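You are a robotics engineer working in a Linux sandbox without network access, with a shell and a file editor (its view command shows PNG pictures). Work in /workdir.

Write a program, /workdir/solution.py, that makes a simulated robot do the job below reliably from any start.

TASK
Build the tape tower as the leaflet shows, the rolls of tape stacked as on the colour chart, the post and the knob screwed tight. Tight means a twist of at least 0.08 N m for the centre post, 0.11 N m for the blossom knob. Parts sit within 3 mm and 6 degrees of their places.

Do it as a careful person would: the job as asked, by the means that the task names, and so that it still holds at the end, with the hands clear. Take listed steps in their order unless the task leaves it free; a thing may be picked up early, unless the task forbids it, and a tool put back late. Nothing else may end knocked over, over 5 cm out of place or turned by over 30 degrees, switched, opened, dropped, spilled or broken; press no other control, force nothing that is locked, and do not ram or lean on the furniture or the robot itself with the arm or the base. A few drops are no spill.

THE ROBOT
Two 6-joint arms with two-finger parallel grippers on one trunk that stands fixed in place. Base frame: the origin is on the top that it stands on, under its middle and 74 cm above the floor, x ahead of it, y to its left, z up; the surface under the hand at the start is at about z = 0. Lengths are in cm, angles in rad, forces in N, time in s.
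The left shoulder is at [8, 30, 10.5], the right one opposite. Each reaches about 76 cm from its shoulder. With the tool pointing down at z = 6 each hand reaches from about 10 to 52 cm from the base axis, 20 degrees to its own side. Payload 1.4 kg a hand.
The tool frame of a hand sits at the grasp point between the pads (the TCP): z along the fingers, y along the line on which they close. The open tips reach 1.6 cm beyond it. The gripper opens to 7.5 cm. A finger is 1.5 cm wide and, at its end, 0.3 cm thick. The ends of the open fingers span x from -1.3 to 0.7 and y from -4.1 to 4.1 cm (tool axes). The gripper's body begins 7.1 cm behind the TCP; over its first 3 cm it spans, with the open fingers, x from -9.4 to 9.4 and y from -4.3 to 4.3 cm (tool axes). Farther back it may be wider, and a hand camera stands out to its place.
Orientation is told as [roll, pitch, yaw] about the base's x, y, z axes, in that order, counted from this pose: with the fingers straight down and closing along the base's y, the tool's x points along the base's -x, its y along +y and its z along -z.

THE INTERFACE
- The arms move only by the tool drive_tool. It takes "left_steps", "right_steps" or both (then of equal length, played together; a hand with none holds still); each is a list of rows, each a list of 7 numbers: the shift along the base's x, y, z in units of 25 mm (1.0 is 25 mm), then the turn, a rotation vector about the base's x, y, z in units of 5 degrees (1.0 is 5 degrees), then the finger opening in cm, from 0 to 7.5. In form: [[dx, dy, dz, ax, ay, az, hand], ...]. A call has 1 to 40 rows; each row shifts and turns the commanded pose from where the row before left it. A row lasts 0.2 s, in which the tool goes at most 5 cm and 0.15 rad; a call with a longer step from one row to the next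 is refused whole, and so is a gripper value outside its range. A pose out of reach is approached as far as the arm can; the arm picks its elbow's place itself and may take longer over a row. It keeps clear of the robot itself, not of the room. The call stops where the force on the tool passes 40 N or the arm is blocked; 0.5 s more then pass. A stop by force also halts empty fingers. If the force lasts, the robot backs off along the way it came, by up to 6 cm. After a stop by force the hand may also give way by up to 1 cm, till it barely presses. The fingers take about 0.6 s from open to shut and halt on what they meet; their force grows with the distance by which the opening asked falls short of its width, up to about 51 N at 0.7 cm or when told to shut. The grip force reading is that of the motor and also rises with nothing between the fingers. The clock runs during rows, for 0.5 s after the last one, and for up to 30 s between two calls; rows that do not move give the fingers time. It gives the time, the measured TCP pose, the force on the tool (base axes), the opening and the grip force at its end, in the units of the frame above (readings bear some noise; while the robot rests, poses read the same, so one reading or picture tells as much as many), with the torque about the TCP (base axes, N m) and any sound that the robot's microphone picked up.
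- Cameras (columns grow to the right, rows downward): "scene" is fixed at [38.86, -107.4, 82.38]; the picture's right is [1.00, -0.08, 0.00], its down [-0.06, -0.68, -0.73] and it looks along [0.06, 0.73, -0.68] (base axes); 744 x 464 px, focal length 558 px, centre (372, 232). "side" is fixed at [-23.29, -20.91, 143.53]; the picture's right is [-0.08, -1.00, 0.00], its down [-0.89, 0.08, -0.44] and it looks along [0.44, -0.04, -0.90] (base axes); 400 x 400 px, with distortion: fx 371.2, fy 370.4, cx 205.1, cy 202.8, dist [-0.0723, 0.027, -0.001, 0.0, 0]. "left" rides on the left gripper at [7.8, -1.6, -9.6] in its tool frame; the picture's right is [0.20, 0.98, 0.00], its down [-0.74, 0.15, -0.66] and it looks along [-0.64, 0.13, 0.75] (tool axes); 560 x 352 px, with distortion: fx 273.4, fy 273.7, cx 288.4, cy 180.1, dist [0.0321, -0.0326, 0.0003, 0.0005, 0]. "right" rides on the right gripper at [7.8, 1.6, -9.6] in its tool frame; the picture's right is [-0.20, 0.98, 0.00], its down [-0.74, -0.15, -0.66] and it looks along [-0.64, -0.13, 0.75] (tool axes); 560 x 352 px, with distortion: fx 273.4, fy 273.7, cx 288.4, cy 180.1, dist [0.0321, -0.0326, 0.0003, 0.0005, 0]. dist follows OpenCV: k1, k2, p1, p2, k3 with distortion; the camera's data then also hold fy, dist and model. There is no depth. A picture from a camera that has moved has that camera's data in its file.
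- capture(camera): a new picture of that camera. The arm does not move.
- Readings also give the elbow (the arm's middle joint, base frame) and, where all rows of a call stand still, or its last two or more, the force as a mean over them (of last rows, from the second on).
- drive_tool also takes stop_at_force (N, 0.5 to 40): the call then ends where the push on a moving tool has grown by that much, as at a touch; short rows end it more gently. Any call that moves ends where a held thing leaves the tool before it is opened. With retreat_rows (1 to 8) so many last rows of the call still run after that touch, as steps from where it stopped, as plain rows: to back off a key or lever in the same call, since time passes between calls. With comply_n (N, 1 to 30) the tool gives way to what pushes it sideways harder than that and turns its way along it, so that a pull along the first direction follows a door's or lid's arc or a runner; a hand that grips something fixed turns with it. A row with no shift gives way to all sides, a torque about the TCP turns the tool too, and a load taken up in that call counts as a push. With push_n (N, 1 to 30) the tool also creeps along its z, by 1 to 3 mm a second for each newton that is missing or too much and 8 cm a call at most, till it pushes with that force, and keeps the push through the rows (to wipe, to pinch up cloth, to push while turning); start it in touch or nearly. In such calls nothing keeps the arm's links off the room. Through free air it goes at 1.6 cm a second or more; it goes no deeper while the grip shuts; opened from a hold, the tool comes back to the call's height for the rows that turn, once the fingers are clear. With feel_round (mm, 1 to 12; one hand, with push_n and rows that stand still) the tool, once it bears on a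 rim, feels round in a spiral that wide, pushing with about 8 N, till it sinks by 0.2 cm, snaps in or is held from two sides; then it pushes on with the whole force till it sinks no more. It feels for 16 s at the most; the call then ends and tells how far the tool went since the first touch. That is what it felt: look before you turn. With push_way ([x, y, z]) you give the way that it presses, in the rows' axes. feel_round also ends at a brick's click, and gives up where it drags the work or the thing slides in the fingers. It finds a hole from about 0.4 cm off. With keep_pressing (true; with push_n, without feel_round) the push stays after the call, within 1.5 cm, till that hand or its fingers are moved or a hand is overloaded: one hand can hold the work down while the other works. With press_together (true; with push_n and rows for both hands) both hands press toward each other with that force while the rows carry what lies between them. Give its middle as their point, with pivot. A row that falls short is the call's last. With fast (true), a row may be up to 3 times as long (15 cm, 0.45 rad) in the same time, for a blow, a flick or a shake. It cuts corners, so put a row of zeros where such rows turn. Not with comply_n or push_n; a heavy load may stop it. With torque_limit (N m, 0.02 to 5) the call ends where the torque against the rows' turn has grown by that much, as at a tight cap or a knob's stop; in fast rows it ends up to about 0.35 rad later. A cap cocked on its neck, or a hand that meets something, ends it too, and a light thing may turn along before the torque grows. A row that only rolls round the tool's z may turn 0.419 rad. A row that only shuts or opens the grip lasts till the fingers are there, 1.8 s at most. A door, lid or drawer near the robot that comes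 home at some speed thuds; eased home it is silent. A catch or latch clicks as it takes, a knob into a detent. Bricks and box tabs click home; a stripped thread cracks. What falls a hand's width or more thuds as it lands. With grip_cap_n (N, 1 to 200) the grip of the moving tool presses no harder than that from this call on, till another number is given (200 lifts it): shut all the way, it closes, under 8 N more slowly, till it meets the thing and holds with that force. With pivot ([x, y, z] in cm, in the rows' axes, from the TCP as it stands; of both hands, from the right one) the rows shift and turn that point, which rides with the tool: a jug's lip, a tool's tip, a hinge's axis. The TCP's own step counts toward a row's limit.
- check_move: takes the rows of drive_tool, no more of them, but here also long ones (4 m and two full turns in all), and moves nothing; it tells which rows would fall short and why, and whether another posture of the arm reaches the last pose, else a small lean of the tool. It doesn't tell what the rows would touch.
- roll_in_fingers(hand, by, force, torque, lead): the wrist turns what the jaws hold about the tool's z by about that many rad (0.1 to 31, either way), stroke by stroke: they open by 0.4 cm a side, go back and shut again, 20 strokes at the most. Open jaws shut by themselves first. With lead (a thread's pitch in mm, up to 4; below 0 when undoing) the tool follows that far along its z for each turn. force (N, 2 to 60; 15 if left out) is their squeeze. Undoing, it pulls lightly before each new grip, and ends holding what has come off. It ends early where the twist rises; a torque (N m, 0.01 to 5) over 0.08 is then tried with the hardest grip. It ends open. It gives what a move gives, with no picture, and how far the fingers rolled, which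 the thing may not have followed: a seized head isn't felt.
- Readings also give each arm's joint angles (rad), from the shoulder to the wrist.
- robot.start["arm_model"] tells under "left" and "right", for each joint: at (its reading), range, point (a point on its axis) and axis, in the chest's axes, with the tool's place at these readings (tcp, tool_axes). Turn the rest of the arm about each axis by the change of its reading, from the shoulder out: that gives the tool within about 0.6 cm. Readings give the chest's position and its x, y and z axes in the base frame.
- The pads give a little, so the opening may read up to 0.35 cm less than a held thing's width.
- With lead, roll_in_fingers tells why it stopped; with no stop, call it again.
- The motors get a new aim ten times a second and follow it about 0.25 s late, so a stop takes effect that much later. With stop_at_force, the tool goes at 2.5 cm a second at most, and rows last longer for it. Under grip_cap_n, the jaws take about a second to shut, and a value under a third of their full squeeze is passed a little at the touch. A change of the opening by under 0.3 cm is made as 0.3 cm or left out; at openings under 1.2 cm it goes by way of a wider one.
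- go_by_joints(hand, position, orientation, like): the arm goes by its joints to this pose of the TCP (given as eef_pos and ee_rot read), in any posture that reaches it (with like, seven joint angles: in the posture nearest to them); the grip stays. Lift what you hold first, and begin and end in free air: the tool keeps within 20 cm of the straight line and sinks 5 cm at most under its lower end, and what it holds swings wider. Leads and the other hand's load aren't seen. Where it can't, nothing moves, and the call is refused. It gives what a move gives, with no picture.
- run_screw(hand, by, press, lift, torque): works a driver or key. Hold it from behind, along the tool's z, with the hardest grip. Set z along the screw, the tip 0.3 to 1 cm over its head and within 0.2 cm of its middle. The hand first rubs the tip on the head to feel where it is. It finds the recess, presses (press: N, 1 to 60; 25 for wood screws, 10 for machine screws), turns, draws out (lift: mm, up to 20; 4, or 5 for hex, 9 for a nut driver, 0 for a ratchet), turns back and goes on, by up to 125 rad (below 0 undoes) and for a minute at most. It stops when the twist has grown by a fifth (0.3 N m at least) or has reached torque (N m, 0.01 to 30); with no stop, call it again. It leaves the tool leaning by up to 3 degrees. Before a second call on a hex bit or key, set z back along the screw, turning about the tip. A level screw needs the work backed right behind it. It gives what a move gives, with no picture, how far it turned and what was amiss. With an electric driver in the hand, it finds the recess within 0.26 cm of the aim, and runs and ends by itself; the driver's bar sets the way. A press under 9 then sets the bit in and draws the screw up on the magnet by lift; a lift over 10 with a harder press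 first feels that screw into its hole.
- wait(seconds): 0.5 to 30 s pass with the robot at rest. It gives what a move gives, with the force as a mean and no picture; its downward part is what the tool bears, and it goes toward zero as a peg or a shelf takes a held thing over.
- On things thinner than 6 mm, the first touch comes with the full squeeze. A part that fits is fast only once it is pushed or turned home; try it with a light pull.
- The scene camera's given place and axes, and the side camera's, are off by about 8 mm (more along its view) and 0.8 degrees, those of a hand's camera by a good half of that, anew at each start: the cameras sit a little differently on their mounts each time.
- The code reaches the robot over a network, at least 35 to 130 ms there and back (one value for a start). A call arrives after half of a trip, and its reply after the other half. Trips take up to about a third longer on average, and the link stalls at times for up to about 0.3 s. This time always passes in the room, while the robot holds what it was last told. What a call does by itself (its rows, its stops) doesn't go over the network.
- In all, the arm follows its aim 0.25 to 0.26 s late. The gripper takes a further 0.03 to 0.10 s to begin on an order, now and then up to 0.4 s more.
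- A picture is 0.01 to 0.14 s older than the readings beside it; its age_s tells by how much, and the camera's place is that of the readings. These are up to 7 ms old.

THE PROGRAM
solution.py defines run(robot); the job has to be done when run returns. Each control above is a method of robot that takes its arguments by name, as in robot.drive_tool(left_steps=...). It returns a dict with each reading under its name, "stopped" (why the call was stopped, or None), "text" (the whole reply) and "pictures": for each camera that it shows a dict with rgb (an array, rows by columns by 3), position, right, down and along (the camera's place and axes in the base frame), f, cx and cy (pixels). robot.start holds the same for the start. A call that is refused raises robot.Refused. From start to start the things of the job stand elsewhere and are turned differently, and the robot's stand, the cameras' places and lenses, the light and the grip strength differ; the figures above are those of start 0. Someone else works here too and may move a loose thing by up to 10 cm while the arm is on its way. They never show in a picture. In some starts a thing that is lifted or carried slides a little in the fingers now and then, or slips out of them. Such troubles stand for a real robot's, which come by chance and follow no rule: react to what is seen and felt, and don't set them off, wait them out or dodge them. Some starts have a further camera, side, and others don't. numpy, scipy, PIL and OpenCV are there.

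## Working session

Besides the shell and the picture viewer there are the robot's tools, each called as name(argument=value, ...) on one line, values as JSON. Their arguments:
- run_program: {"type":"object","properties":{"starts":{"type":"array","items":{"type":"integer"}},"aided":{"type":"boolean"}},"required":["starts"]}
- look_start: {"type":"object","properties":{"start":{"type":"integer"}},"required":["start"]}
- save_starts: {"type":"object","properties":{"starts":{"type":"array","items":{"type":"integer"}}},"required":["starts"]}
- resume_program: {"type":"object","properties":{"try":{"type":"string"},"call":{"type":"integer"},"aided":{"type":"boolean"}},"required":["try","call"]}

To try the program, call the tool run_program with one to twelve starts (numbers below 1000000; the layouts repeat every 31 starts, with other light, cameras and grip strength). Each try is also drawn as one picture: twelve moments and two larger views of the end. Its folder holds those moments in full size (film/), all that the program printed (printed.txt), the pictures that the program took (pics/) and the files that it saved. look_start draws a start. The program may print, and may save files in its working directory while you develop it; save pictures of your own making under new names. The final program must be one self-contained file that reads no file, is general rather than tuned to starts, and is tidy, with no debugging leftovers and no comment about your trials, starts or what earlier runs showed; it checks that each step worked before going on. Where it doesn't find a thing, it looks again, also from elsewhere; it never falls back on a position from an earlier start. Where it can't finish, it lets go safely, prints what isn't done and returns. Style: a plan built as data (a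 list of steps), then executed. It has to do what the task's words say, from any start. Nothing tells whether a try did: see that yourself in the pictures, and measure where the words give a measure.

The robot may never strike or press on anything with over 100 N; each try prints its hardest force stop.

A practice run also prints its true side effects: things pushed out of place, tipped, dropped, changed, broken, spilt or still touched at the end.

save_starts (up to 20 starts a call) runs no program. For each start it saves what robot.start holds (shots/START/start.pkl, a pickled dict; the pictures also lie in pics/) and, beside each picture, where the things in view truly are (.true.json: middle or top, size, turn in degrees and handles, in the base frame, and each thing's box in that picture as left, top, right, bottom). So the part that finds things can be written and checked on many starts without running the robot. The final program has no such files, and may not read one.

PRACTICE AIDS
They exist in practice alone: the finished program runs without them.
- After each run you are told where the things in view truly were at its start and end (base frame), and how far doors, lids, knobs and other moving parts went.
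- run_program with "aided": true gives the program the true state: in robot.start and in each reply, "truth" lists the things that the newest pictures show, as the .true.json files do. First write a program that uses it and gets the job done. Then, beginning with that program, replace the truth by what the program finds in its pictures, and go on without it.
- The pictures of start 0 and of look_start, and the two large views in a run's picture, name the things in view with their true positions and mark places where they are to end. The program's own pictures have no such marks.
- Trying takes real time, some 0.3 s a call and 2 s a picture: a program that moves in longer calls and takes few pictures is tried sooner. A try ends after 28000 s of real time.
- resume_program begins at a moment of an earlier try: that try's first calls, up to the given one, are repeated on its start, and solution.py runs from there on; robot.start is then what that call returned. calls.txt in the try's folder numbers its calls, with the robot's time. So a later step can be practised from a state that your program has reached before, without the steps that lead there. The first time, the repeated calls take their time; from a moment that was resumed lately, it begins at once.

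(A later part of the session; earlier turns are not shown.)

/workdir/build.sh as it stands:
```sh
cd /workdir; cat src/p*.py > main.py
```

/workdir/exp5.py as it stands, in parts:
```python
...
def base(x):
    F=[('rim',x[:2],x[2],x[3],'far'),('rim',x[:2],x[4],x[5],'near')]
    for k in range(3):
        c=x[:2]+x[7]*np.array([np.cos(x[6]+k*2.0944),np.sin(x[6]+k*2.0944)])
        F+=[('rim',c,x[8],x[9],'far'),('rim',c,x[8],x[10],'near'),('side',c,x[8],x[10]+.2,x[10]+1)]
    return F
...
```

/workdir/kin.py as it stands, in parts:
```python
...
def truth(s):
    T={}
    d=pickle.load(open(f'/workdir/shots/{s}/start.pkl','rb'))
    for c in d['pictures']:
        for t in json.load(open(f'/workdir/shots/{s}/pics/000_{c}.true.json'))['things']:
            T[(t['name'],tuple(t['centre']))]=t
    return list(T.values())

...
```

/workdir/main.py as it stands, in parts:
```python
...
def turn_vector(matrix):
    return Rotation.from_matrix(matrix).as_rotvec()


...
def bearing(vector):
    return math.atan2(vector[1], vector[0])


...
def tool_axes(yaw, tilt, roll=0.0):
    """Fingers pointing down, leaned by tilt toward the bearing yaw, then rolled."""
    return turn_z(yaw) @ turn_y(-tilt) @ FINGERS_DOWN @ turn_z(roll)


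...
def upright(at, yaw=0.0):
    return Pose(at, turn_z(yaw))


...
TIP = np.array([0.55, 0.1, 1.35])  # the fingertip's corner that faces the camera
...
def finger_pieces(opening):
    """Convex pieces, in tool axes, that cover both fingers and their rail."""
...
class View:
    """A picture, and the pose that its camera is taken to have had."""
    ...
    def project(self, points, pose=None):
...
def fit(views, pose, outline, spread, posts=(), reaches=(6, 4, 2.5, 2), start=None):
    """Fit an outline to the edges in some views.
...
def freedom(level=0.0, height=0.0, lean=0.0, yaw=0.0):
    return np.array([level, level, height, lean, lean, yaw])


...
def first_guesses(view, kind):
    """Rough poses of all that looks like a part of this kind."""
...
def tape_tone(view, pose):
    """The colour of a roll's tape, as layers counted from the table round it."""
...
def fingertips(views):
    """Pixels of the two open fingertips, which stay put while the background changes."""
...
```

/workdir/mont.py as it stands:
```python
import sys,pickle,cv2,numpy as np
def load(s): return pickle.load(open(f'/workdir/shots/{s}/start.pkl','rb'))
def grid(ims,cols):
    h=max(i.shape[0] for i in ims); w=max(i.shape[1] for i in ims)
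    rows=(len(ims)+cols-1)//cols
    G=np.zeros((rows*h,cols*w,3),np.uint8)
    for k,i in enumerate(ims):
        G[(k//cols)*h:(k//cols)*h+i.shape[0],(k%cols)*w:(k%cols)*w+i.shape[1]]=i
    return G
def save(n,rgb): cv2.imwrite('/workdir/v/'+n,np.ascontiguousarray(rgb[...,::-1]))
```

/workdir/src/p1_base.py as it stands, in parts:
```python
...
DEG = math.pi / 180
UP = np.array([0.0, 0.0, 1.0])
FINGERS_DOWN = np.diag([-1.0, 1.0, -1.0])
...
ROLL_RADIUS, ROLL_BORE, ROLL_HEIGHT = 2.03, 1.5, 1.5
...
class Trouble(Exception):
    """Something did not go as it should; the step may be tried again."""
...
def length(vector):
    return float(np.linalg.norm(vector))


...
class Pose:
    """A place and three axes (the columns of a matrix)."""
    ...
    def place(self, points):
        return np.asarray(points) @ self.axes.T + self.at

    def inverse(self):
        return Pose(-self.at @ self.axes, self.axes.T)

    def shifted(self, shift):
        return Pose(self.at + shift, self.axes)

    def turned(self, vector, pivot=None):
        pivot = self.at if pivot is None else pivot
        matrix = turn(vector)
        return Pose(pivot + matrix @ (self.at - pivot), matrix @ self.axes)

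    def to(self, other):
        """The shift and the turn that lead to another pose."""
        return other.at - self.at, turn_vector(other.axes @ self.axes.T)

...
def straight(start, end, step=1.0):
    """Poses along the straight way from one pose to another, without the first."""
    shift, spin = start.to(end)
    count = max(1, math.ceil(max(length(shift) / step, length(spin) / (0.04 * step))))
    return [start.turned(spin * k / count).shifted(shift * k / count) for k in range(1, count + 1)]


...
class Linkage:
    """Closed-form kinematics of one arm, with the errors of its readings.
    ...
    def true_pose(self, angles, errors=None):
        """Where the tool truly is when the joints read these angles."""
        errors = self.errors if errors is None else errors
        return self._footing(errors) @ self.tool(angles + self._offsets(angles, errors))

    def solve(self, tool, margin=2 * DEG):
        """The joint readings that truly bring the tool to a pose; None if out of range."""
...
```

View /workdir/v/a.png

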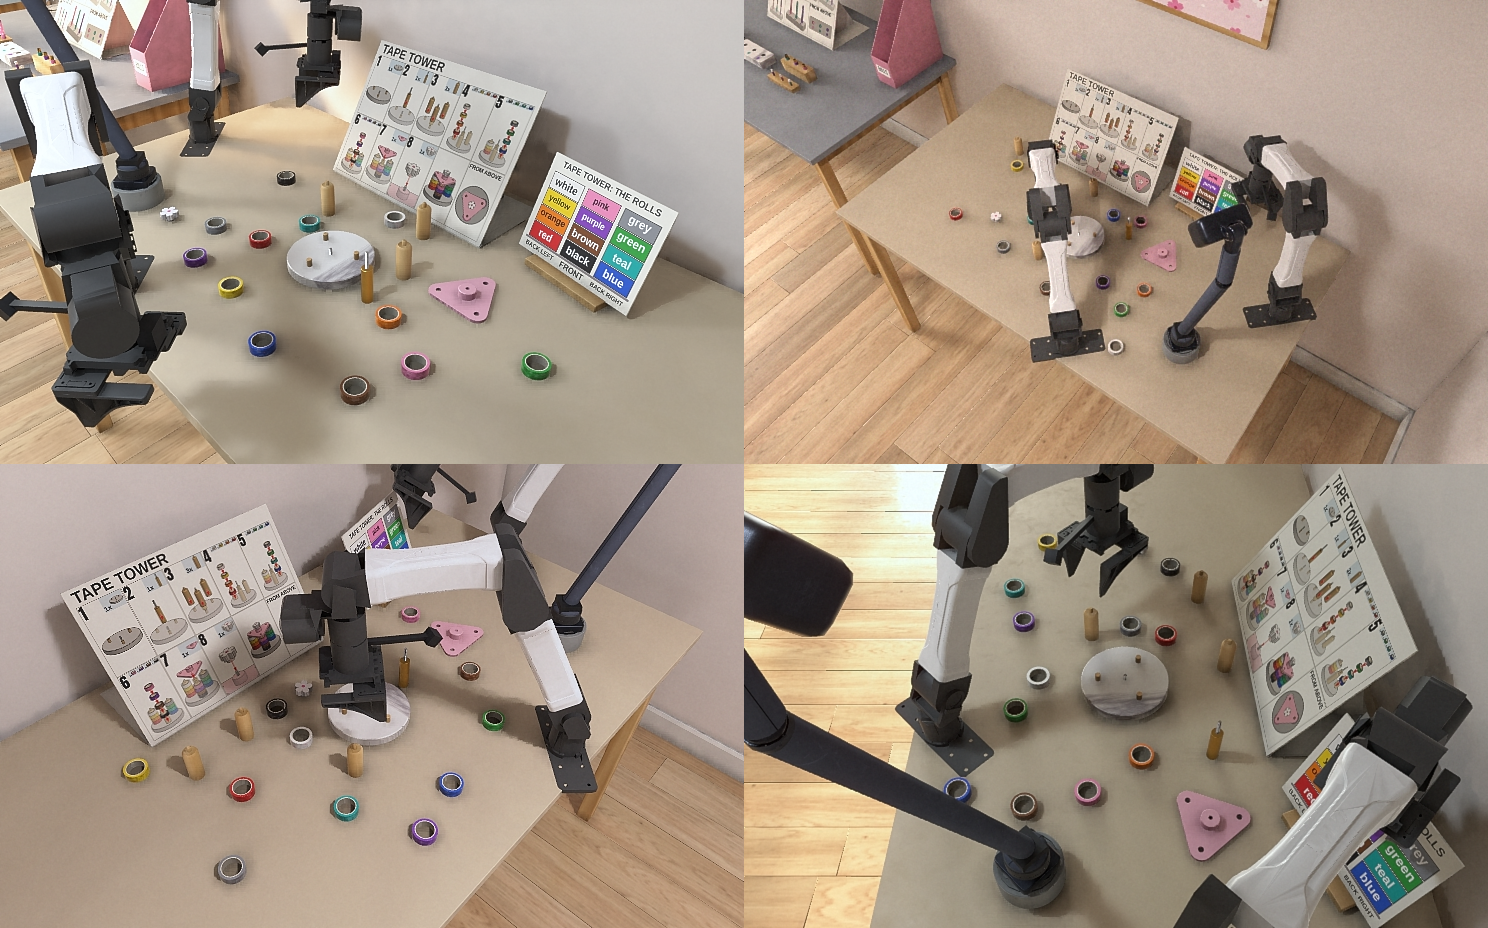

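```bash
cd /workdir && python3 -c "
from mont import *
C=pickle.load(open('cal13.pkl','rb'))
ims=[C[i][0]['rgb'] for i in (3,13,18,21,33,35,47,52,56)]
save('b.png',grid(ims,3))
d=load(13)
print(d.keys())
print(d['text'][:1500])
"; cat runs/005_start13/calls.txt | head -8 | cut -c1-300
```

```text
dict_keys(['stopped', 'text', 'time', 'left_eef_pos', 'left_ee_rot', 'left_force', 'left_torque', 'left_width', 'left_finger_force', 'left_joint angles', 'left_elbow', 'right_eef_pos', 'right_ee_rot', 'right_force', 'right_torque', 'right_width', 'right_finger_force', 'right_joint angles', 'right_elbow', 'chest position', 'chest axes', 'pictures', 'arm_model'])
time: 0.0
left_eef_pos: [30.78, 29.72, 11.62]
left_ee_rot: [-0.005, 0.007, -0.002]
left_force: [-0.7, -0.3, -0.3]
left_torque: [0.0, 0.02, 0.0]
left_width: 7.51
left_finger_force: 0.1
left_joint angles: [0.007, 0.082, 0.0, 1.777, 1.29, 1.566, 0.007]
left_elbow: [10.12, 30.0, 36.79]
right_eef_pos: [18.66, -62.83, 12.0]
right_ee_rot: [-0.014, 0.007, -0.004]
right_force: [-0.5, 0.9, -0.1]
right_torque: [-0.06, 0.01, 0.01]
right_width: 7.51
right_finger_force: 0.0
right_joint angles: [-1.087, 0.372, 0.0, 1.403, 1.358, 1.583, -1.082]
right_elbow: [11.4, -40.3, 35.12]
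chest position: [0.01, -0.01, 10.5]
chest axes: [[1.0, 0.0, 0.0], [0.0, 1.0, 0.0], [0.0, 0.0, 1.0]]
1 2.4 s drive_tool
2 2.4 s capture
3 5.2 s drive_tool
4 5.2 s capture
5 7.8 s drive_tool
6 7.8 s capture
7 9.6 s drive_tool
8 9.7 s capture
```

View /workdir/v/b.png

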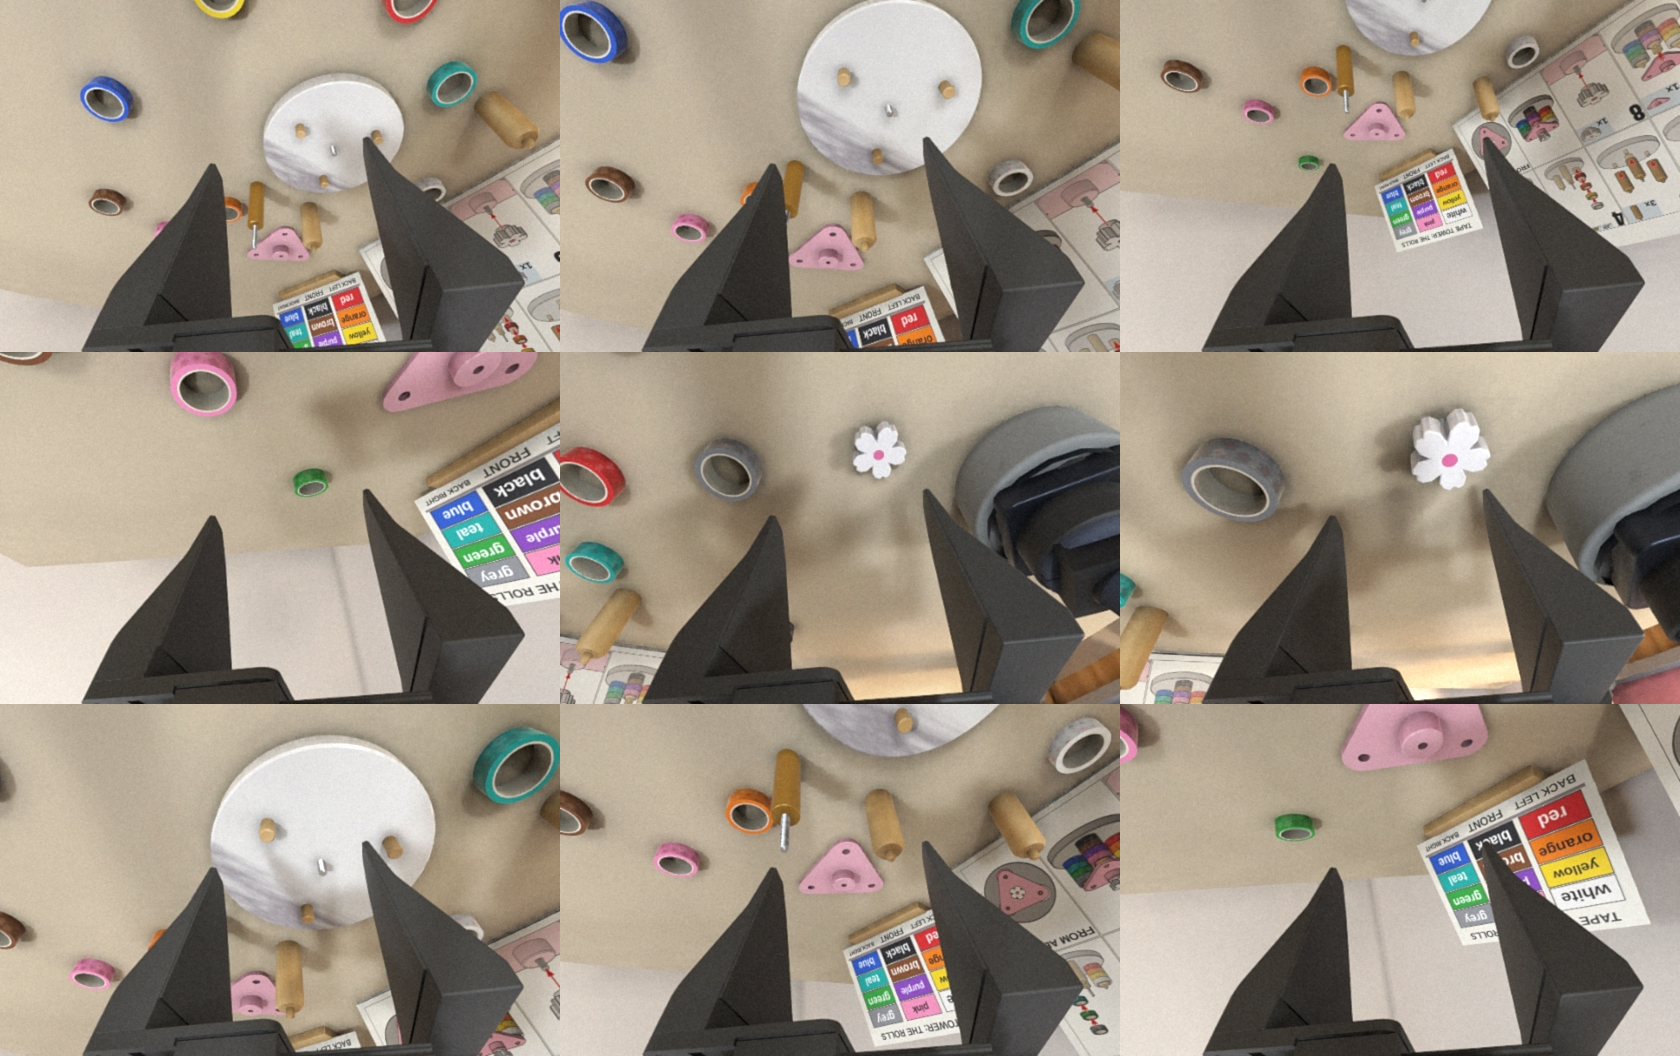

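```bash
cd /workdir && df -h . | tail -1; ls runs/005_start13/pics | head -5; cat runs/005_start13/pics/$(ls runs/005_start13/pics | grep json | head -1) | head -c 900; echo; python3 -c "
import pickle,cv2,numpy as np
L=pickle.load(open('runs/005_start13/log.pkl','rb'))
c=L[0]; print(c.keys()); print({k:v for k,v in c['pictures']['right'].items() if k!='rgb'}); print(c['text']); print(c['last'].keys()); print(c['last']['text'])
import glob
f=sorted(glob.glob('runs/005_start13/pics/*right.png')); print(f[:3])
for g in f[:3]: print(np.abs(cv2.imread(g)[...,::-1].astype(int)-c['pictures']['right']['rgb']).max())
"
```

```text
/dev/vda        252G  1.7G   80G   3% /
000_left.json
000_left.png
000_right.json
000_right.png
000_scene.json
{"position": [23.0, 28.13, 21.27], "right": [-0.2022, 0.9793, -0.0031], "down": [0.7433, 0.1555, 0.6507], "along": [0.6377, 0.1293, -0.7594], "f": 273.4, "cx": 288.4, "cy": 180.1, "fy": 273.7, "dist": [0.0321, -0.0326, 0.0003, 0.0005, 0], "model": "radial", "age_s": 0.033}
dict_keys(['stopped', 'text', 'taken', 'truth', 'pictures', 'last', 'cmd', 'tag'])
{'position': array([ 24.  , -42.86,  24.1 ]), 'right': array([0.7779, 0.6273, 0.0357]), 'down': array([ 0.3765, -0.5107,  0.7729]), 'along': array([ 0.5031, -0.5878, -0.6335]), 'f': 273.4, 'cx': 288.4, 'cy': 180.1, 'fy': 273.7, 'dist': array([ 0.0321, -0.0326,  0.0003,  0.0005,  0.    ]), 'model': 'radial', 'age_s': 0.046}
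taken
dict_keys(['stopped', 'text', 'time', 'left_eef_pos', 'left_ee_rot', 'left_force', 'left_mean force', 'left_torque', 'left_width', 'left_finger_force', 'left_joint angles', 'left_elbow', 'right_eef_pos', 'right_ee_rot', 'right_force', 'right_mean force', 'right_torque', 'right_width', 'right_finger_force', 'right_joint angles', 'right_elbow', "right joints allow a turn about the tool's z of", 'chest position', 'chest axes', 'truth'])
time: 2.4
left_eef_pos: [30.79, 29.7, 11.62]
left_ee_rot: [-0.005, 0.007, -0.002]
left_force: [-0.3, 0.2, -0.3]
left_mean force: [0.17, -0.25, 0.04]
left_torque: [0.0, -0.03, 0.02]
left_width: 7.51
left_finger_force: 0.0
left_joint angles: [0.009, 0.082, 0.0, 1.777, 1.29, 1.566, 0.007]
left_elbow: [10.12, 30.0, 36.79]
right_eef_pos: [30.19, -50.03, 15.86]
right_ee_rot: [0.0, -0.171, -0.691]
right_force: [-0.5, -1.0, 0.7]
right_mean force: [1.73, -1.43, 0.54]
right_torque: [0.03, -0.01, 0.02]
right_width: 7.51
right_finger_force: 0.1
right_joint angles: [-0.693, 0.18, 0.0, 1.48, 1.311, 1.569, 0.0]
right_elbow: [11.18, -34.29, 36.49]
right joints allow a turn about the tool's z of: [2.094, -2.094]
chest position: [0.01, -0.01, 10.5]
chest axes: [[1.0, 0.0, 0.0], [0.0, 1.0, 0.0], [0.0, 0.0, 1.0]]
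['runs/005_start13/pics/000_right.png', 'runs/005_start13/pics/002_right.png', 'runs/005_start13/pics/005_right.png']
169
0
192
```

```bash
cd /workdir && cat > src/p3_arm.py <<'EOF'


# ----------------------------------------------------------------- the arm

class Arm:
    """One arm. Poses are true ones, as far as the errors of its readings are known."""

    def __init__(self, robot, side):
        self.robot, self.side = robot, side
        self.linkage = Linkage(robot.start["arm_model"][side], np.array(robot.start["chest position"]))
        self.reply = robot.start
        self.opening = OPEN
        self.aim = self.reading

    def read(self, name):
        return self.reply[f"{self.side}_{name}"]

    @property
    def reading(self):
        axes = Rotation.from_euler("xyz", self.read("ee_rot")).as_matrix() @ FINGERS_DOWN
        return Pose(self.read("eef_pos"), axes)

    @property
    def angles(self):
        return self.linkage.angles(self.reading)

    @property
    def pose(self):
        return self.linkage.true_pose(self.angles)

    def order(self, pose):
        """What the readings are to show for the tool to be at a pose."""
        angles = self.linkage.solve(pose, margin=0.0)
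        if angles is None:
            raise Trouble("out of reach")
        return self.linkage.tool(angles)

    def drive(self, orders, rest=0, **options):
        """Send rows that lead through these ordered poses; tells why it stopped, if it did."""
        rows = []
        for order in orders:
            shift, spin = self.aim.to(order)
            rows.append([*(shift / 2.5), *(spin / (5 * DEG)), self.opening])
            self.aim = order
        rows += [[0.0] * 6 + [self.opening]] * rest
        for first in range(0, len(rows), 40):
            steps = {f"{self.side}_steps": np.array(rows[first:first + 40]).tolist()}
            self.reply = self.robot.drive_tool(**steps, **options)
            if self.reply["stopped"]:
                break
        if self.reply["stopped"] or "push_n" in options:
            self.aim = self.reading
        return self.reply["stopped"]

    def glide(self, pose, step=1.5, rest=0, **options):
        """Go straight to a pose."""
        return self.drive(straight(self.aim, self.order(pose), step), rest, **options)

    def grip(self, opening, **options):
        self.opening = float(np.clip(opening, 0, OPEN))
        self.drive([], 3, **options)
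        return self.read("width")


Mark = namedtuple("Mark", "view ray tone")


class Eye:
    """The hand camera of an arm. Rolls seen from two places tell the arm's errors."""

    MOUNT_SPREAD = np.array([0.5, 0.5, 0.5, 0.4 * DEG, 0.4 * DEG, 0.4 * DEG])

    def __init__(self, arm):
        self.arm = arm
        self.given = arm.reading.inverse() @ View(arm.robot.start["pictures"][arm.side]).given
        self.offset = np.zeros(6)
        self.views, self.marks = [], []
        self.tips = None
        self.table = None

    def mount(self, offset=None):
        offset = self.offset if offset is None else offset
        return self.given.turned(offset[3:]).shifted(offset[:3])

    def look(self):
        view = View(self.arm.robot.capture(camera=self.arm.side)["pictures"][self.arm.side])
        return self.adopt(view, self.arm.read("width"))

    def adopt(self, view, opening):
        view.angles, view.opening = self.arm.linkage.angles(view.given @ self.given.inverse()), opening
        view.pose = self.tool(view) @ self.mount()
        self.views.append(view)
        if self.table is not None:
            self.develop(view)
        return view

    def tool(self, view):
        return self.arm.linkage.true_pose(view.angles)

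    def develop(self, view):
        view.develop(self.table, [self.mount().inverse().place(piece) for piece in finger_pieces(view.opening)])

    def mark(self, view, pose):
        """Note the ray on which a roll's ring was seen."""
        ray = view.pose.inverse().place(pose.at + UP * ROLL_HEIGHT)
        tone, _ = tape_tone(view, pose)
        if tone is not None:
            self.marks.append(Mark(view, ray / length(ray), tone))

    def _places(self, cameras):
        """Where each mark's ray meets the height of the rings, and the ray itself."""
        starts = np.array([cameras[mark.view].at for mark in self.marks]).reshape(-1, 3)
        rays = np.array([cameras[mark.view].axes @ mark.ray for mark in self.marks]).reshape(-1, 3)
        rays = rays * (starts[:, 2:] - ROLL_HEIGHT) / np.maximum(-rays[:, 2:], 0.05)
        return (starts + rays)[:, :2], rays

    def _pairs(self, tolerance):
        """Pairs of marks that are likely the same roll, with weights that turn cm into pixels."""
        places, rays = self._places({mark.view: mark.view.pose for mark in self.marks})
        lengths = np.linalg.norm(rays, axis=1)
        slant = rays[:, :2] / rays[:, 2:]
        spreads = (lengths / 270)[:, None, None] ** 2 * (np.eye(2) + slant[:, :, None] * slant[:, None])
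        first, second = np.triu_indices(len(places), 1)
        weights = np.linalg.inv(np.linalg.cholesky(spreads[first] + spreads[second] + 0.02 ** 2 * np.eye(2)))
        gaps = np.linalg.norm(np.einsum("nij,nj->ni", weights, places[first] - places[second]), axis=1)
        tones = np.array([mark.tone for mark in self.marks]).reshape(-1, 3)
        alike = (gaps < tolerance) & (np.linalg.norm(tones[first] - tones[second], axis=1) < 0.3)
        return first[alike], second[alike], weights[alike]

    def calibrate(self, tolerances=(5,)):
        """Fit the errors of the readings and the camera's mount to the marks and the fingertips."""
        linkage, views = self.arm.linkage, {mark.view for mark in self.marks}
        spread = np.r_[self.MOUNT_SPREAD, linkage.ERROR_SPREAD]
        corners = (TIP + [0, OPEN / 2, 0]) * [[1, -1, 1], [1, 1, 1]]

        def misses(x, first, second, weights, scale):
            mount = self.mount(x[:6] * spread[:6])
            places, _ = self._places({v: linkage.true_pose(v.angles, x[6:] * spread[6:]) @ mount for v in views})
            gaps = np.einsum("nij,nj->ni", weights, places[first] - places[second])
            size = (gaps ** 2).sum(1, keepdims=True) / scale ** 2 + 1e-9
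            tips = (self.views[0].project(corners, mount) - self.tips).ravel()
            return np.r_[x, tips / 1.2, (gaps * np.sqrt(np.log1p(size) / size)).ravel()]

        for tolerance in tolerances:
            x = least_squares(misses, np.r_[self.offset, linkage.errors] / spread, max_nfev=12,
                              args=(*self._pairs(tolerance), tolerance / 5)).x * spread
            self.offset, linkage.errors = x[:6], x[6:]
            for view in self.views:
                view.pose = self.tool(view) @ self.mount()
EOF
sed -i 's/^FINGERS_DOWN = .*/&\nOPEN = 7.5/' src/p1_base.py
cat > rig.py <<'EOF'
"""dev harness: records calls, replays them for resume / offline debugging."""
import pickle, json, os, glob, time, sys
import numpy as np
class End(BaseException): pass
class Refused(Exception): pass
def read(path):
    out=[]
    with open(path,'rb') as f:
        while True:
            try: out.append(pickle.load(f))
            except EOFError: return out
def folder(n): return glob.glob('/workdir/runs/%03d_*'%int(n))[0]
def brief(k,side=None):
    o={}
    for a,b in k.items():
        if a.endswith('_steps'):
            r=np.array(b); o[a[0]]='n%d d%s r%s w%.1f'%(len(r),(r[:,:3].sum(0)*2.5).round(2).tolist(),(r[:,3:6].sum(0)*5).round(1).tolist(),r[-1,6])
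        else: o[a]=np.round(b,2).tolist() if isinstance(b,(list,float)) else b
    return ' '.join(f'{a}={b}' for a,b in o.items())
class Tape:
    def __init__(s,robot=None,past=None,upto=None,record=True):
        s.robot=robot; s.n=0
        s.past=read(folder(past)+'/tape.pkl') if past is not None else [('start',{},dict(robot.start))]
        if upto is not None: s.past=s.past[:upto+1]
        s.start=s.past[0][2]; s.Refused=robot.Refused if robot else Refused
        s.out=open('tape.pkl','wb') if robot and record else None
        s.txt=open('trace.txt','w') if robot and record else None
        s.put(s.past[0]); s.last=s.start
    def put(s,e):
        if s.out: pickle.dump(e,s.out); s.out.flush()
    def note(s,*a):
        t=' '.join(str(x) for x in a)
        if s.txt: s.txt.write('   # '+t+'\n'); s.txt.flush()
        elif not getattr(s,'quiet',0): print('   #',s.n,t)
    @property
    def live(s): return s.n+1>=len(s.past)
    def __getattr__(s,name):
        if name.startswith('_') or name in('quiet',): raise AttributeError(name)
        def call(**k):
            s.n+=1
            if s.n<len(s.past):
                e=s.past[s.n]
                if e[0]!=name: raise End(f'replay diverged at {s.n}: {e[0]} vs {name}')
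                r=e[2]; k=e[1]
            elif s.robot is None: raise End('tape over')
            else:
                try: r=dict(getattr(s.robot,name)(**k))
                except s.Refused as x: r=str(x)
            s.put((name,k,r))
            if s.txt:
                line=f'{s.n} {name} {brief(k)}'
                if isinstance(r,str): line+=' REFUSED '+r
                elif 'time' in r:
                    h=k.get('hand') or ('left' if 'left_steps' in k else 'right' if 'right_steps' in k else getattr(s,'_h','right')); s._h=h
                    line+=f" -> t{r['time']} {r[h+'_eef_pos']} F{r[h+'_force']} T{r[h+'_torque']} w{r[h+'_width']}/{r[h+'_finger_force']}"
                    extra=[l for l in r['text'].split('\n') if not l.startswith(('left_','right_','time:','chest','left joints','right joints'))]
                    if r['stopped']: line+=' STOP '+str(r['stopped'])[:200]
                    extra=[l for l in extra if not r['stopped'] or str(r['stopped'])[:40] not in l]
                    if extra: line+=' | '+' | '.join(extra)[:400]
                s.txt.write(line+'\n'); s.txt.flush()
            if isinstance(r,str): raise s.Refused(r)
            if 'time' in r: s.last=r
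            return r
        return call
def wrap(robot):
    if robot.start.get('time',1)>0 :
        n,c=json.load(open('/workdir/resume.json')); return Tape(robot,n,c)
    return Tape(robot)
EOF
sh build.sh; cat > t2.py <<'EOF'
from main import *
from mont import *
import time,kin
np.set_printoptions(precision=2,suppress=True,linewidth=200)
class Rb: start=load(13)
arm=Arm(Rb,'right'); eye=Eye(arm); print(eye.given.at,eye.given.axes)
C=pickle.load(open('cal13.pkl','rb'))
def go(idx):
    arm=Arm(Rb,'right'); eye=Eye(arm)
    for i in idx: eye.adopt(View(C[i][0]),C[i][5])
    eye.tips=fingertips([v for v in eye.views if v.opening>7.4]); eye.table=[188,175,152]
    t=time.time(); eye.calibrate()
    for v in eye.views:
        eye.develop(v)
        for g in first_guesses(v,'roll'):
            f=fit([v],g,ring_outline,freedom(1))
            if f.share>0.5 and f.count>15: eye.mark(v,f.pose)
    t1=time.time(); eye.calibrate((40,15,5)); print(len(eye.marks),len(eye._pairs(5)[0]),len(eye._pairs(1.5)[0]),round(t1-t,1),round(time.time()-t1,1))
    print(eye.offset[:3],eye.offset[3:]/DEG,arm.linkage.errors[:10]/DEG,arm.linkage.errors[10])
    T=np.array([t['centre'][:2] for t in kin.truth(13) if 'roll' in t['name']])
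    P,_=eye._places({v:v.pose for v in eye.views}); d=P[:,None]-T; k=np.linalg.norm(d,axis=2).argmin(1); d=d[np.arange(len(P)),k]
    for j in range(12):
        m=(k==j)&(np.linalg.norm(d,axis=1)<2)
        if m.any(): print(T[j],m.sum(),np.median(d[m],0),d[m].std(0),end=' | ')
    print()
    return eye
e=go(range(64)); pickle.dump((e.offset,e.arm.linkage.errors),open('e13.pkl','wb'))
go(range(1,12)); go([28,30,32,45,50,59])
EOF
python3 t2.py
```

```text
[ 7.88  1.59 -9.71] [[-0.2  -0.74 -0.64]
 [ 0.98 -0.15 -0.13]
 [-0.   -0.66  0.75]]
299 2098 2008 8.2 1.9
[ 0.37  0.08 -0.22] [ 0.03  0.34 -0.08] [ 0.34  0.48 -0.81 -1.47  3.45  0.41 -0.02  0.34  0.02 -1.43] -0.3422939761887022
[ 28.  -15.5] 22 [-0.42  0.45] [0.03 0.05] | [ 52.  -37.2] 22 [-0.2   0.81] [0.06 0.06] | [ 25.5 -30.1] 13 [-0.28  0.52] [0.04 0.07] | [53.2 -8.3] 25 [-0.5   0.73] [0.05 0.07] | [ 33.1 -43.6] 17 [-0.17  0.61] [0.04 0.06] | [36.6 -9.9] 30 [-0.39  0.52] [0.03 0.04] | [ 73.3 -47.5] 15 [-0.1   1.03] [0.16 0.08] | [ 18.5 -11. ] 7 [-0.38  0.37] [0.04 0.05] | [29.6  8.4] 9 [-0.58  0.53] [0.2  0.06] | [ 47.4 -52.5] 24 [-0.06  0.66] [0.07 0.07] | [ 17.3 -21.6] 7 [-0.25  0.44] [0.05 0.05] | [ 55.9 -47.7] 27 [-0.13  0.77] [0.05 0.1 ] | 
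59 78 78 1.6 0.3
[ 0.29  0.07 -0.23] [-0.02  0.42 -0.05] [-0.14  0.47 -0.71 -1.49  3.4   0.6   0.14  0.31 -0.25 -1.18] -0.31566785643846873
[ 28.  -15.5] 6 [-0.46  0.45] [0.01 0.02] | [ 52.  -37.2] 6 [-0.26  0.85] [0.13 0.05] | [ 25.5 -30.1] 5 [-0.28  0.53] [0.05 0.03] | [53.2 -8.3] 3 [-0.76  0.68] [0.01 0.02] | [ 33.1 -43.6] 5 [-0.16  0.61] [0.04 0.06] | [36.6 -9.9] 6 [-0.48  0.49] [0.03 0.03] | [ 73.3 -47.5] 2 [-0.01  1.18] [0.09 0.07] | [ 18.5 -11. ] 3 [-0.41  0.39] [0.01 0.01] | [29.6  8.4] 3 [-0.71  0.43] [0.   0.02] | [ 47.4 -52.5] 3 [-0.04  0.65] [0.08 0.04] | [ 17.3 -21.6] 4 [-0.27  0.44] [0.05 0.06] | [ 55.9 -47.7] 4 [-0.15  0.81] [0.04 0.07] | 
26 9 9 0.8 0.2
[ 0.26  0.06 -0.05] [-0.   -0.06  0.04] [ 0.45  0.4  -0.39 -1.33  3.76  0.19  0.06  0.06 -0.22 -0.86] 0.10360068547714403
[ 28.  -15.5] 3 [-0.25  0.39] [0.01 0.02] | [ 52.  -37.2] 3 [-0.13  0.58] [0.11 0.03] | [53.2 -8.3] 2 [-0.47  0.58] [0.1  0.04] | [ 33.1 -43.6] 1 [-0.09  0.33] [0. 0.] | [36.6 -9.9] 3 [-0.25  0.31] [0.01 0.03] | [ 73.3 -47.5] 1 [-0.08  0.67] [0. 0.] | [ 18.5 -11. ] 1 [-0.24  0.46] [0. 0.] | [29.6  8.4] 1 [0.3  0.33] [0. 0.] | [ 47.4 -52.5] 1 [-0.01  0.27] [0. 0.] | [ 17.3 -21.6] 1 [-0.15  0.39] [0. 0.] | [ 55.9 -47.7] 2 [-0.11  0.47] [0.   0.02] | 
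```

```bash
cd /workdir && cat > xp.py <<'EOF'
import sys; sys.path.insert(0,'/workdir')
from main import *
import rig,pickle
np.set_printoptions(precision=2,suppress=True,linewidth=200)
class X:
    def __init__(s,robot):
        s.r=robot if isinstance(robot,rig.Tape) else rig.wrap(robot); s.arm=Arm(s.r,'right'); s.eye=Eye(s.arm); s.note=s.r.note
        s.eye.offset,s.arm.linkage.errors=pickle.load(open('/workdir/e13.pkl','rb')); s.eye.table=[188,175,152]
    def P(s,at,tilt,roll=0,dyaw=0):
        return Pose(at,tool_axes(bearing(np.array(at)-s.arm.linkage.foot)+dyaw*DEG,tilt*DEG,roll*DEG))
    def go(s,pose,step=2.5,rest=0,**k):
        st=s.arm.glide(pose,step,rest,**k); s.err(pose); return st
    def err(s,pose,tag='err'):
        a,b=pose.to(s.arm.pose); s.note(tag,a,b/DEG)
    def settle(s,pose,n=3):
        for _ in range(n):
            a,b=s.arm.reading.to(s.arm.order(pose))
            if length(a)<0.04 and length(b)<0.2*DEG: break
            s.arm.drive([s.arm.aim.turned(b).shifted(a)]); s.err(pose,'settle')
    def see(s,outline,pose,spread,reaches=(12,8,4,2.5,2),view=None):
        view=view or s.eye.look(); f=fit([view],pose,outline,spread,reaches=reaches); s.note('see',f.pose.at,turn_vector(f.pose.axes)/DEG,round(f.share,2),f.count); s.view=view; return f.pose
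EOF
cat > solution.py <<'EOF'
import sys; sys.path.insert(0,'/workdir')
from xp import *
def run(robot):
    x=X(robot); arm=x.arm
    x.go(x.P([30,-45,16],10),3); x.go(x.P([40,-22,15],15),3)
    v=x.eye.look(); base=x.see(base_outline,first_guesses(v,'base')[0],freedom(1,0,0,.2),view=v)
    x.go(x.P([48,-31.5,13],15)); post=x.see(post_outline,upright([48.3,-31.3,0]),freedom(1))
    arm.grip(4.0)
    x.go(x.P(post.at+[-1.5,0,12.3],8)); x.go(x.P(post.at+UP*7.5,0),1.5); 
    post=x.see(post_outline,post,freedom(1))
    g=x.P(post.at+UP*5.2,0); x.go(g,1); x.settle(g,5); x.see(post_outline,post,freedom(1))
    arm.grip(0,grip_cap_n=20); x.see(post_outline,post,freedom(1,0,0.05))
    hold=arm.pose.inverse()@post
    x.go(g.shifted([-1,0,2.5]),1); x.go(x.P([45,-27,10],0),1.5)
    up=x.P(base.at+UP*9.3,0); x.go(up,1.5); x.settle(up,5)
    b=x.see(base_outline,base,freedom(1,.3,.02,.2)); p=x.see(post_outline,arm.pose@hold,freedom(.3,.3,.05),view=x.view)
    x.note('hold',hold.at,(arm.pose.inverse()@p).at)
EOF
echo '[6,0]' > resume.json
```

```text
(no output)
```

run_program(starts=[13])

```text
start 13: the program ran to its end; ended at 28 s after 27 calls; force stops 0; side effects: tower post is still touched; picture: runs/006_start13/film.png
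truly, at the start (base frame, cm): wooden spindle middle [54.6, -25.4, 3.8], turned -140.0 degrees; wooden spindle middle [58.5, -13.0, 3.8], turned -71.0 degrees; wooden spindle middle [39.9, -4.8, 3.8], turned 70.0 degrees; red tape roll middle [28.0, -15.5, 0.8], turned -92.0 degrees; orange tape roll middle [52.0, -37.2, 0.8], turned 137.0 degrees; yellow tape roll middle [25.5, -30.1, 0.8], turned -87.0 degrees; white tape roll middle [53.2, -8.3, 0.8], turned 108.0 degrees; blue tape roll middle [33.1, -43.6, 0.8], turned 55.0 degrees; teal tape roll middle [36.6, -9.9, 0.8], turned -119.0 degrees; green tape roll middle [73.3, -47.5, 0.8], turned -39.0 degrees; grey tape roll middle [18.5, -11.0, 0.8], turned 84.0 degrees; black tape roll middle [29.6, 8.4, 0.8], turned -7.0 degrees; brown tape roll middle [47.4, -52.5, 0.8], turned 86.0 degrees; purple tape roll middle [17.3, -21.6, 0.8], turned 38.0 degrees; pink tape roll middle [55.9, -47.7, 0.8], turned 153.0 degrees; pink top plate middle [65.9, -30.4, 1.0], turned 133.0 degrees
truly, at the end (base frame, cm): wooden spindle middle [54.6, -25.4, 3.8], turned -140.0 degrees; wooden spindle middle [58.5, -13.0, 3.8], turned -71.0 degrees; wooden spindle middle [39.9, -4.8, 3.8], turned 70.0 degrees; red tape roll middle [28.0, -15.5, 0.8], turned -92.0 degrees; orange tape roll middle [52.0, -37.2, 0.8], turned 137.0 degrees; yellow tape roll middle [25.5, -30.1, 0.8], turned -87.0 degrees; white tape roll middle [53.2, -8.3, 0.8], turned 108.0 degrees; blue tape roll middle [33.1, -43.6, 0.8], turned 55.0 degrees; teal tape roll middle [36.6, -9.9, 0.8], turned -119.0 degrees; green tape roll middle [73.3, -47.5, 0.8], turned -39.0 degrees; grey tape roll middle [18.5, -11.0, 0.8], turned 84.0 degrees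; black tape roll middle [29.6, 8.4, 0.8], turned -7.0 degrees; brown tape roll middle [47.4, -52.5, 0.8], turned 86.0 degrees; purple tape roll middle [17.3, -21.6, 0.8], turned 38.0 degrees; pink tape roll middle [55.9, -47.7, 0.8], turned 153.0 degrees; pink top plate middle [65.9, -30.4, 1.0], turned 133.0 degrees
```

```bash
cd /workdir && cat runs/006_start13/trace.txt | cut -c1-220; cat > pics.py <<'EOF'
import sys,rig
from mont import *
# usage: pics.py run cols n1 n2 ... (negative: from the end among captures; a:b range of call numbers)
T=rig.read(rig.folder(sys.argv[1])+'/tape.pkl'); caps=[i for i,e in enumerate(T) if e[0]=='capture']
sel=[]
for a in sys.argv[3:]:
    if ':' in a: lo,hi=map(int,a.split(':')); sel+=[i for i in caps if lo<=i<=hi]
    else: sel.append(caps[int(a)] if int(a)<0 else int(a))
ims=[]
for i in sel:
    im=list(T[i][2]['pictures'].values())[0]['rgb'].copy()
    if im.shape[1]!=560: im=cv2.resize(im,(560,352),interpolation=cv2.INTER_AREA)
    cv2.putText(im,str(i),(4,16),0,0.6,(255,0,0),2); ims.append(im)
save('a.png',grid(ims,int(sys.argv[2])))
EOF
python3 pics.py 6 3 0:99
```

```text
1 drive_tool r=n8 d[11.2, 17.36, 4.28] r[-4.3, -8.7, -28.2] w7.5 -> t2.2 [29.96, -45.47, 16.07] F[-0.4, -1.7, -0.8] T[-0.03, -0.05, 0.07] w7.51/0.0
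   # err [ 0.1   0.   -0.21] [0.65 0.15 0.28]
2 drive_tool r=n9 d[10.49, 22.76, -1.15] r[0.3, -5.1, 45.2] w7.5 -> t4.5 [40.4, -22.89, 15.1] F[-1.3, -0.6, -0.3] T[0.03, 0.06, 0.04] w7.51/0.1
   # err [ 0.06 -0.18 -0.03] [ 0.01  0.01 -0.24]
3 capture camera=right
   # see [ 41.39 -21.28  -0.  ] [  0.     0.   105.54] 0.81 95
4 drive_tool r=n5 d[7.78, -9.47, -2.02] r[-0.4, -0.1, -15.3] w7.5 -> t6.3 [48.35, -32.32, 13.08] F[-8.6, 0.3, -2.3] T[0.0, -0.02, 0.07] w7.51/0.2
   # err [ 0.23 -0.14 -0.02] [ 0.01 -0.27  0.12]
5 capture camera=right
   # see [ 48.23 -31.51   0.  ] [ 0.  0. -0.] 0.62 32
6 drive_tool r=n3 d[0.0, 0.0, 0.0] r[0.0, 0.0, 0.0] w4.0 -> t7.8 [48.35, -32.29, 12.93] F[0.8, 0.1, 0.7] T[0.0, 0.0, 0.02] w4.0/0.1
7 drive_tool r=n2 d[-1.3, -0.01, -0.67] r[0.3, 7.0, -0.1] w4.0 -> t8.7 [46.88, -32.27, 12.54] F[-6.9, 0.4, -3.5] T[-0.04, -0.03, 0.06] w4.0/0.0
   # err [ 0.06 -0.08  0.1 ] [ 0.08 -0.24  0.  ]
8 drive_tool r=n4 d[1.45, -0.0, -4.75] r[0.3, 8.0, 0.1] w4.0 -> t10.2 [48.42, -32.3, 7.91] F[-9.9, 0.4, -3.0] T[-0.02, -0.05, 0.05] w4.0/0.0
   # err [ 0.15 -0.11  0.23] [ 0.17 -0.13 -0.16]
9 capture camera=right
   # see [ 48.13 -31.38   0.  ] [ 0. -0. -0.] 0.51 26
10 drive_tool r=n3 d[-0.09, 0.13, -2.3] r[0.0, 0.0, 0.2] w4.0 -> t11.5 [48.21, -32.14, 5.15] F[-3.9, 0.2, -1.1] T[-0.03, 0.03, 0.01] w4.0/0.0
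   # err [ 0.03 -0.08 -0.24] [ 0.03  0.55 -0.1 ]
11 drive_tool r=n1 d[-0.03, 0.08, 0.24] r[-0.0, -0.6, 0.1] w4.0 -> t12.2 [48.1, -32.05, 5.37] F[-3.2, 0.0, -1.5] T[0.02, -0.01, 0.05] w4.0/0.1
   # settle [-0.08  0.01 -0.02] [ 0.1  -0.02 -0.1 ]
12 drive_tool r=n1 d[0.08, -0.01, 0.02] r[-0.1, 0.0, 0.1] w4.0 -> t13.0 [48.11, -32.07, 5.39] F[1.6, -0.6, -0.6] T[0.0, 0.01, 0.0] w4.0/0.0
   # settle [-0.07 -0.01  0.  ] [ 0.1  -0.03  0.18]
13 drive_tool r=n1 d[0.07, 0.01, 0.0] r[-0.1, 0.0, -0.2] w4.0 -> t13.8 [48.24, -32.04, 5.57] F[-0.5, 0.3, -0.4] T[-0.01, 0.0, 0.02] w4.0/0.1
   # settle [0.05 0.02 0.18] [-0.29 -0.32  0.18]
14 drive_tool r=n1 d[-0.06, -0.02, -0.18] r[0.3, 0.3, -0.2] w4.0 -> t14.5 [48.36, -31.92, 5.67] F[5.7, 0.0, 1.9] T[0.02, 0.04, 0.02] w4.0/0.1
   # settle [0.18 0.14 0.29] [ 0.   -0.53  0.01]
15 drive_tool r=n1 d[-0.18, -0.14, -0.28] r[-0.0, 0.5, -0.0] w4.0 -> t15.3 [48.11, -32.08, 5.34] F[-3.0, 0.1, -0.1] T[-0.02, -0.02, 0.03] w4.0/0.1
   # settle [-0.07 -0.02 -0.05] [ 0.04  0.38 -0.1 ]
16 capture camera=right
   # see [ 48.2  -31.47   0.  ] [ 0. -0. -0.] 0.54 28
17 drive_tool r=n3 d[0.0, 0.0, 0.0] r[0.0, 0.0, 0.0] w0.0 grip_cap_n=20 -> t18.5 [48.17, -32.11, 5.2] F[1.6, 0.1, 1.3] T[0.01, 0.04, 0.0] w1.93/16.2
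18 capture camera=right
   # see [ 48.26 -31.44   0.  ] [ 0.06  0.99 -0.  ] 0.7 19
19 drive_tool r=n3 d[-0.88, 0.1, 2.69] r[-0.1, -0.3, 0.2] w0.0 -> t19.9 [47.18, -32.03, 7.67] F[7.3, 0.5, 1.3] T[0.01, 0.05, 0.02] w1.93/15.8
   # err [-0.01  0.03 -0.22] [0.09 0.36 0.01]
20 drive_tool r=n4 d[-2.04, 4.36, 2.3] r[0.2, 0.0, 6.3] w0.0 -> t21.2 [45.24, -27.62, 9.77] F[7.8, 0.6, 0.7] T[-0.01, 0.0, 0.02] w1.93/15.9
   # err [ 0.09  0.08 -0.42] [0.05 0.47 0.04]
21 drive_tool r=n5 d[-3.48, 5.72, -0.68] r[0.2, 0.0, 9.4] w0.0 -> t22.8 [41.62, -21.9, 9.16] F[3.0, 0.5, 0.5] T[-0.01, 0.01, 0.02] w1.93/15.8
   # err [-0.05  0.07 -0.35] [-0.02  0.41  0.09]
22 drive_tool r=n1 d[0.05, -0.08, 0.35] r[0.0, -0.4, -0.1] w0.0 -> t24.4 [41.76, -21.99, 9.58] F[-2.2, -0.4, -2.5] T[-0.01, -0.05, -0.02] w1.93/15.8
   # settle [ 0.09 -0.01  0.08] [ 0.16 -0.13 -0.13]
23 drive_tool r=n1 d[-0.09, 0.01, -0.07] r[-0.2, 0.1, 0.1] w0.0 -> t25.2 [41.72, -22.04, 9.57] F[-5.3, -0.9, -2.3] T[0.0, -0.03, -0.02] w1.93/16.2
   # settle [ 0.05 -0.06  0.07] [ 0.04  0.07 -0.02]
24 drive_tool r=n1 d[-0.05, 0.06, -0.06] r[-0.0, -0.1, 0.0] w0.0 -> t26.7 [41.67, -21.97, 9.51] F[1.9, -0.4, 0.2] T[0.01, -0.02, 0.03] w1.93/16.5
   # settle [-0.  0.  0.] [-0.07 -0.2   0.27]
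25 drive_tool r=n1 d[-0.0, -0.01, -0.0] r[0.1, 0.2, -0.3] w0.0 -> t27.4 [41.6, -21.99, 9.52] F[-6.5, -1.7, -3.2] T[-0.03, -0.01, 0.01] w1.93/16.4
   # settle [-0.07 -0.01  0.02] [-0.02  0.06 -0.25]
26 drive_tool r=n1 d[0.07, 0.01, -0.01] r[0.0, -0.1, 0.2] w0.0 -> t28.4 [41.78, -21.95, 9.64] F[5.7, 1.3, 0.5] T[-0.01, 0.07, 0.05] w1.93/15.7
   # settle [0.11 0.03 0.14] [-0.03 -0.31  0.1 ]
27 capture camera=right
   # see [ 41.4  -21.29  -0.06] [  0.36   0.31 105.46] 0.8 80
   # see [ 41.54 -21.24   4.52] [-0.19 -0.76 15.81] 0.85 23
   # hold [-0.05  0.04  5.01] [-0.02  0.01  4.91]
```

View /workdir/v/a.png

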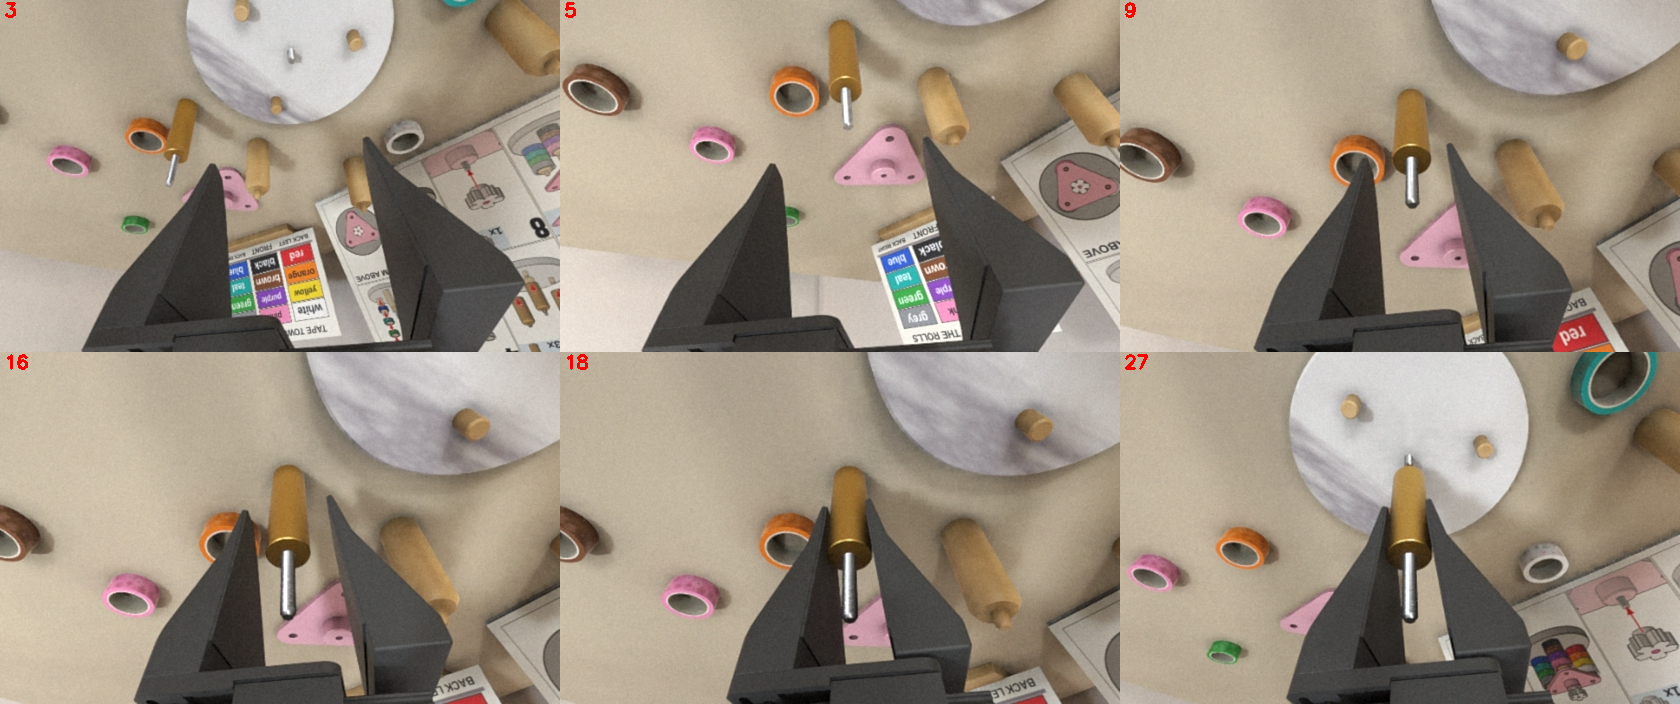

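```bash
cd /workdir && cat >> solution.py <<'EOF'
    for k in range(5): arm.drive([],2); x.err(up)
    for k in range(3): arm.reply=x.r.wait(seconds=1.0); x.err(up)
    arm.drive([],10); x.err(up)
    hold=arm.pose.inverse()@x.see(post_outline,arm.pose@hold,freedom(.3,.3,.05))
    t=upright(b.at+UP*3.6,(arm.pose@hold).yaw)@hold.inverse(); x.go(t,0.5,rest=3); x.eye.look()
    t=upright(b.at+UP*1.8,(arm.pose@hold).yaw)@hold.inverse(); x.go(t,0.2,stop_at_force=6); x.note('post',(arm.pose@hold).at); x.eye.look()
    arm.drive([],3); x.note('post',(arm.pose@hold).at)
    arm.drive([],3,push_n=8); x.note('post',(arm.pose@hold).at); x.eye.look()
    arm.drive([],3,push_n=8,feel_round=4); x.note('post',(arm.pose@hold).at); x.eye.look()
EOF
echo '[6,27]' > resume.json
```

```text
(no output)
```

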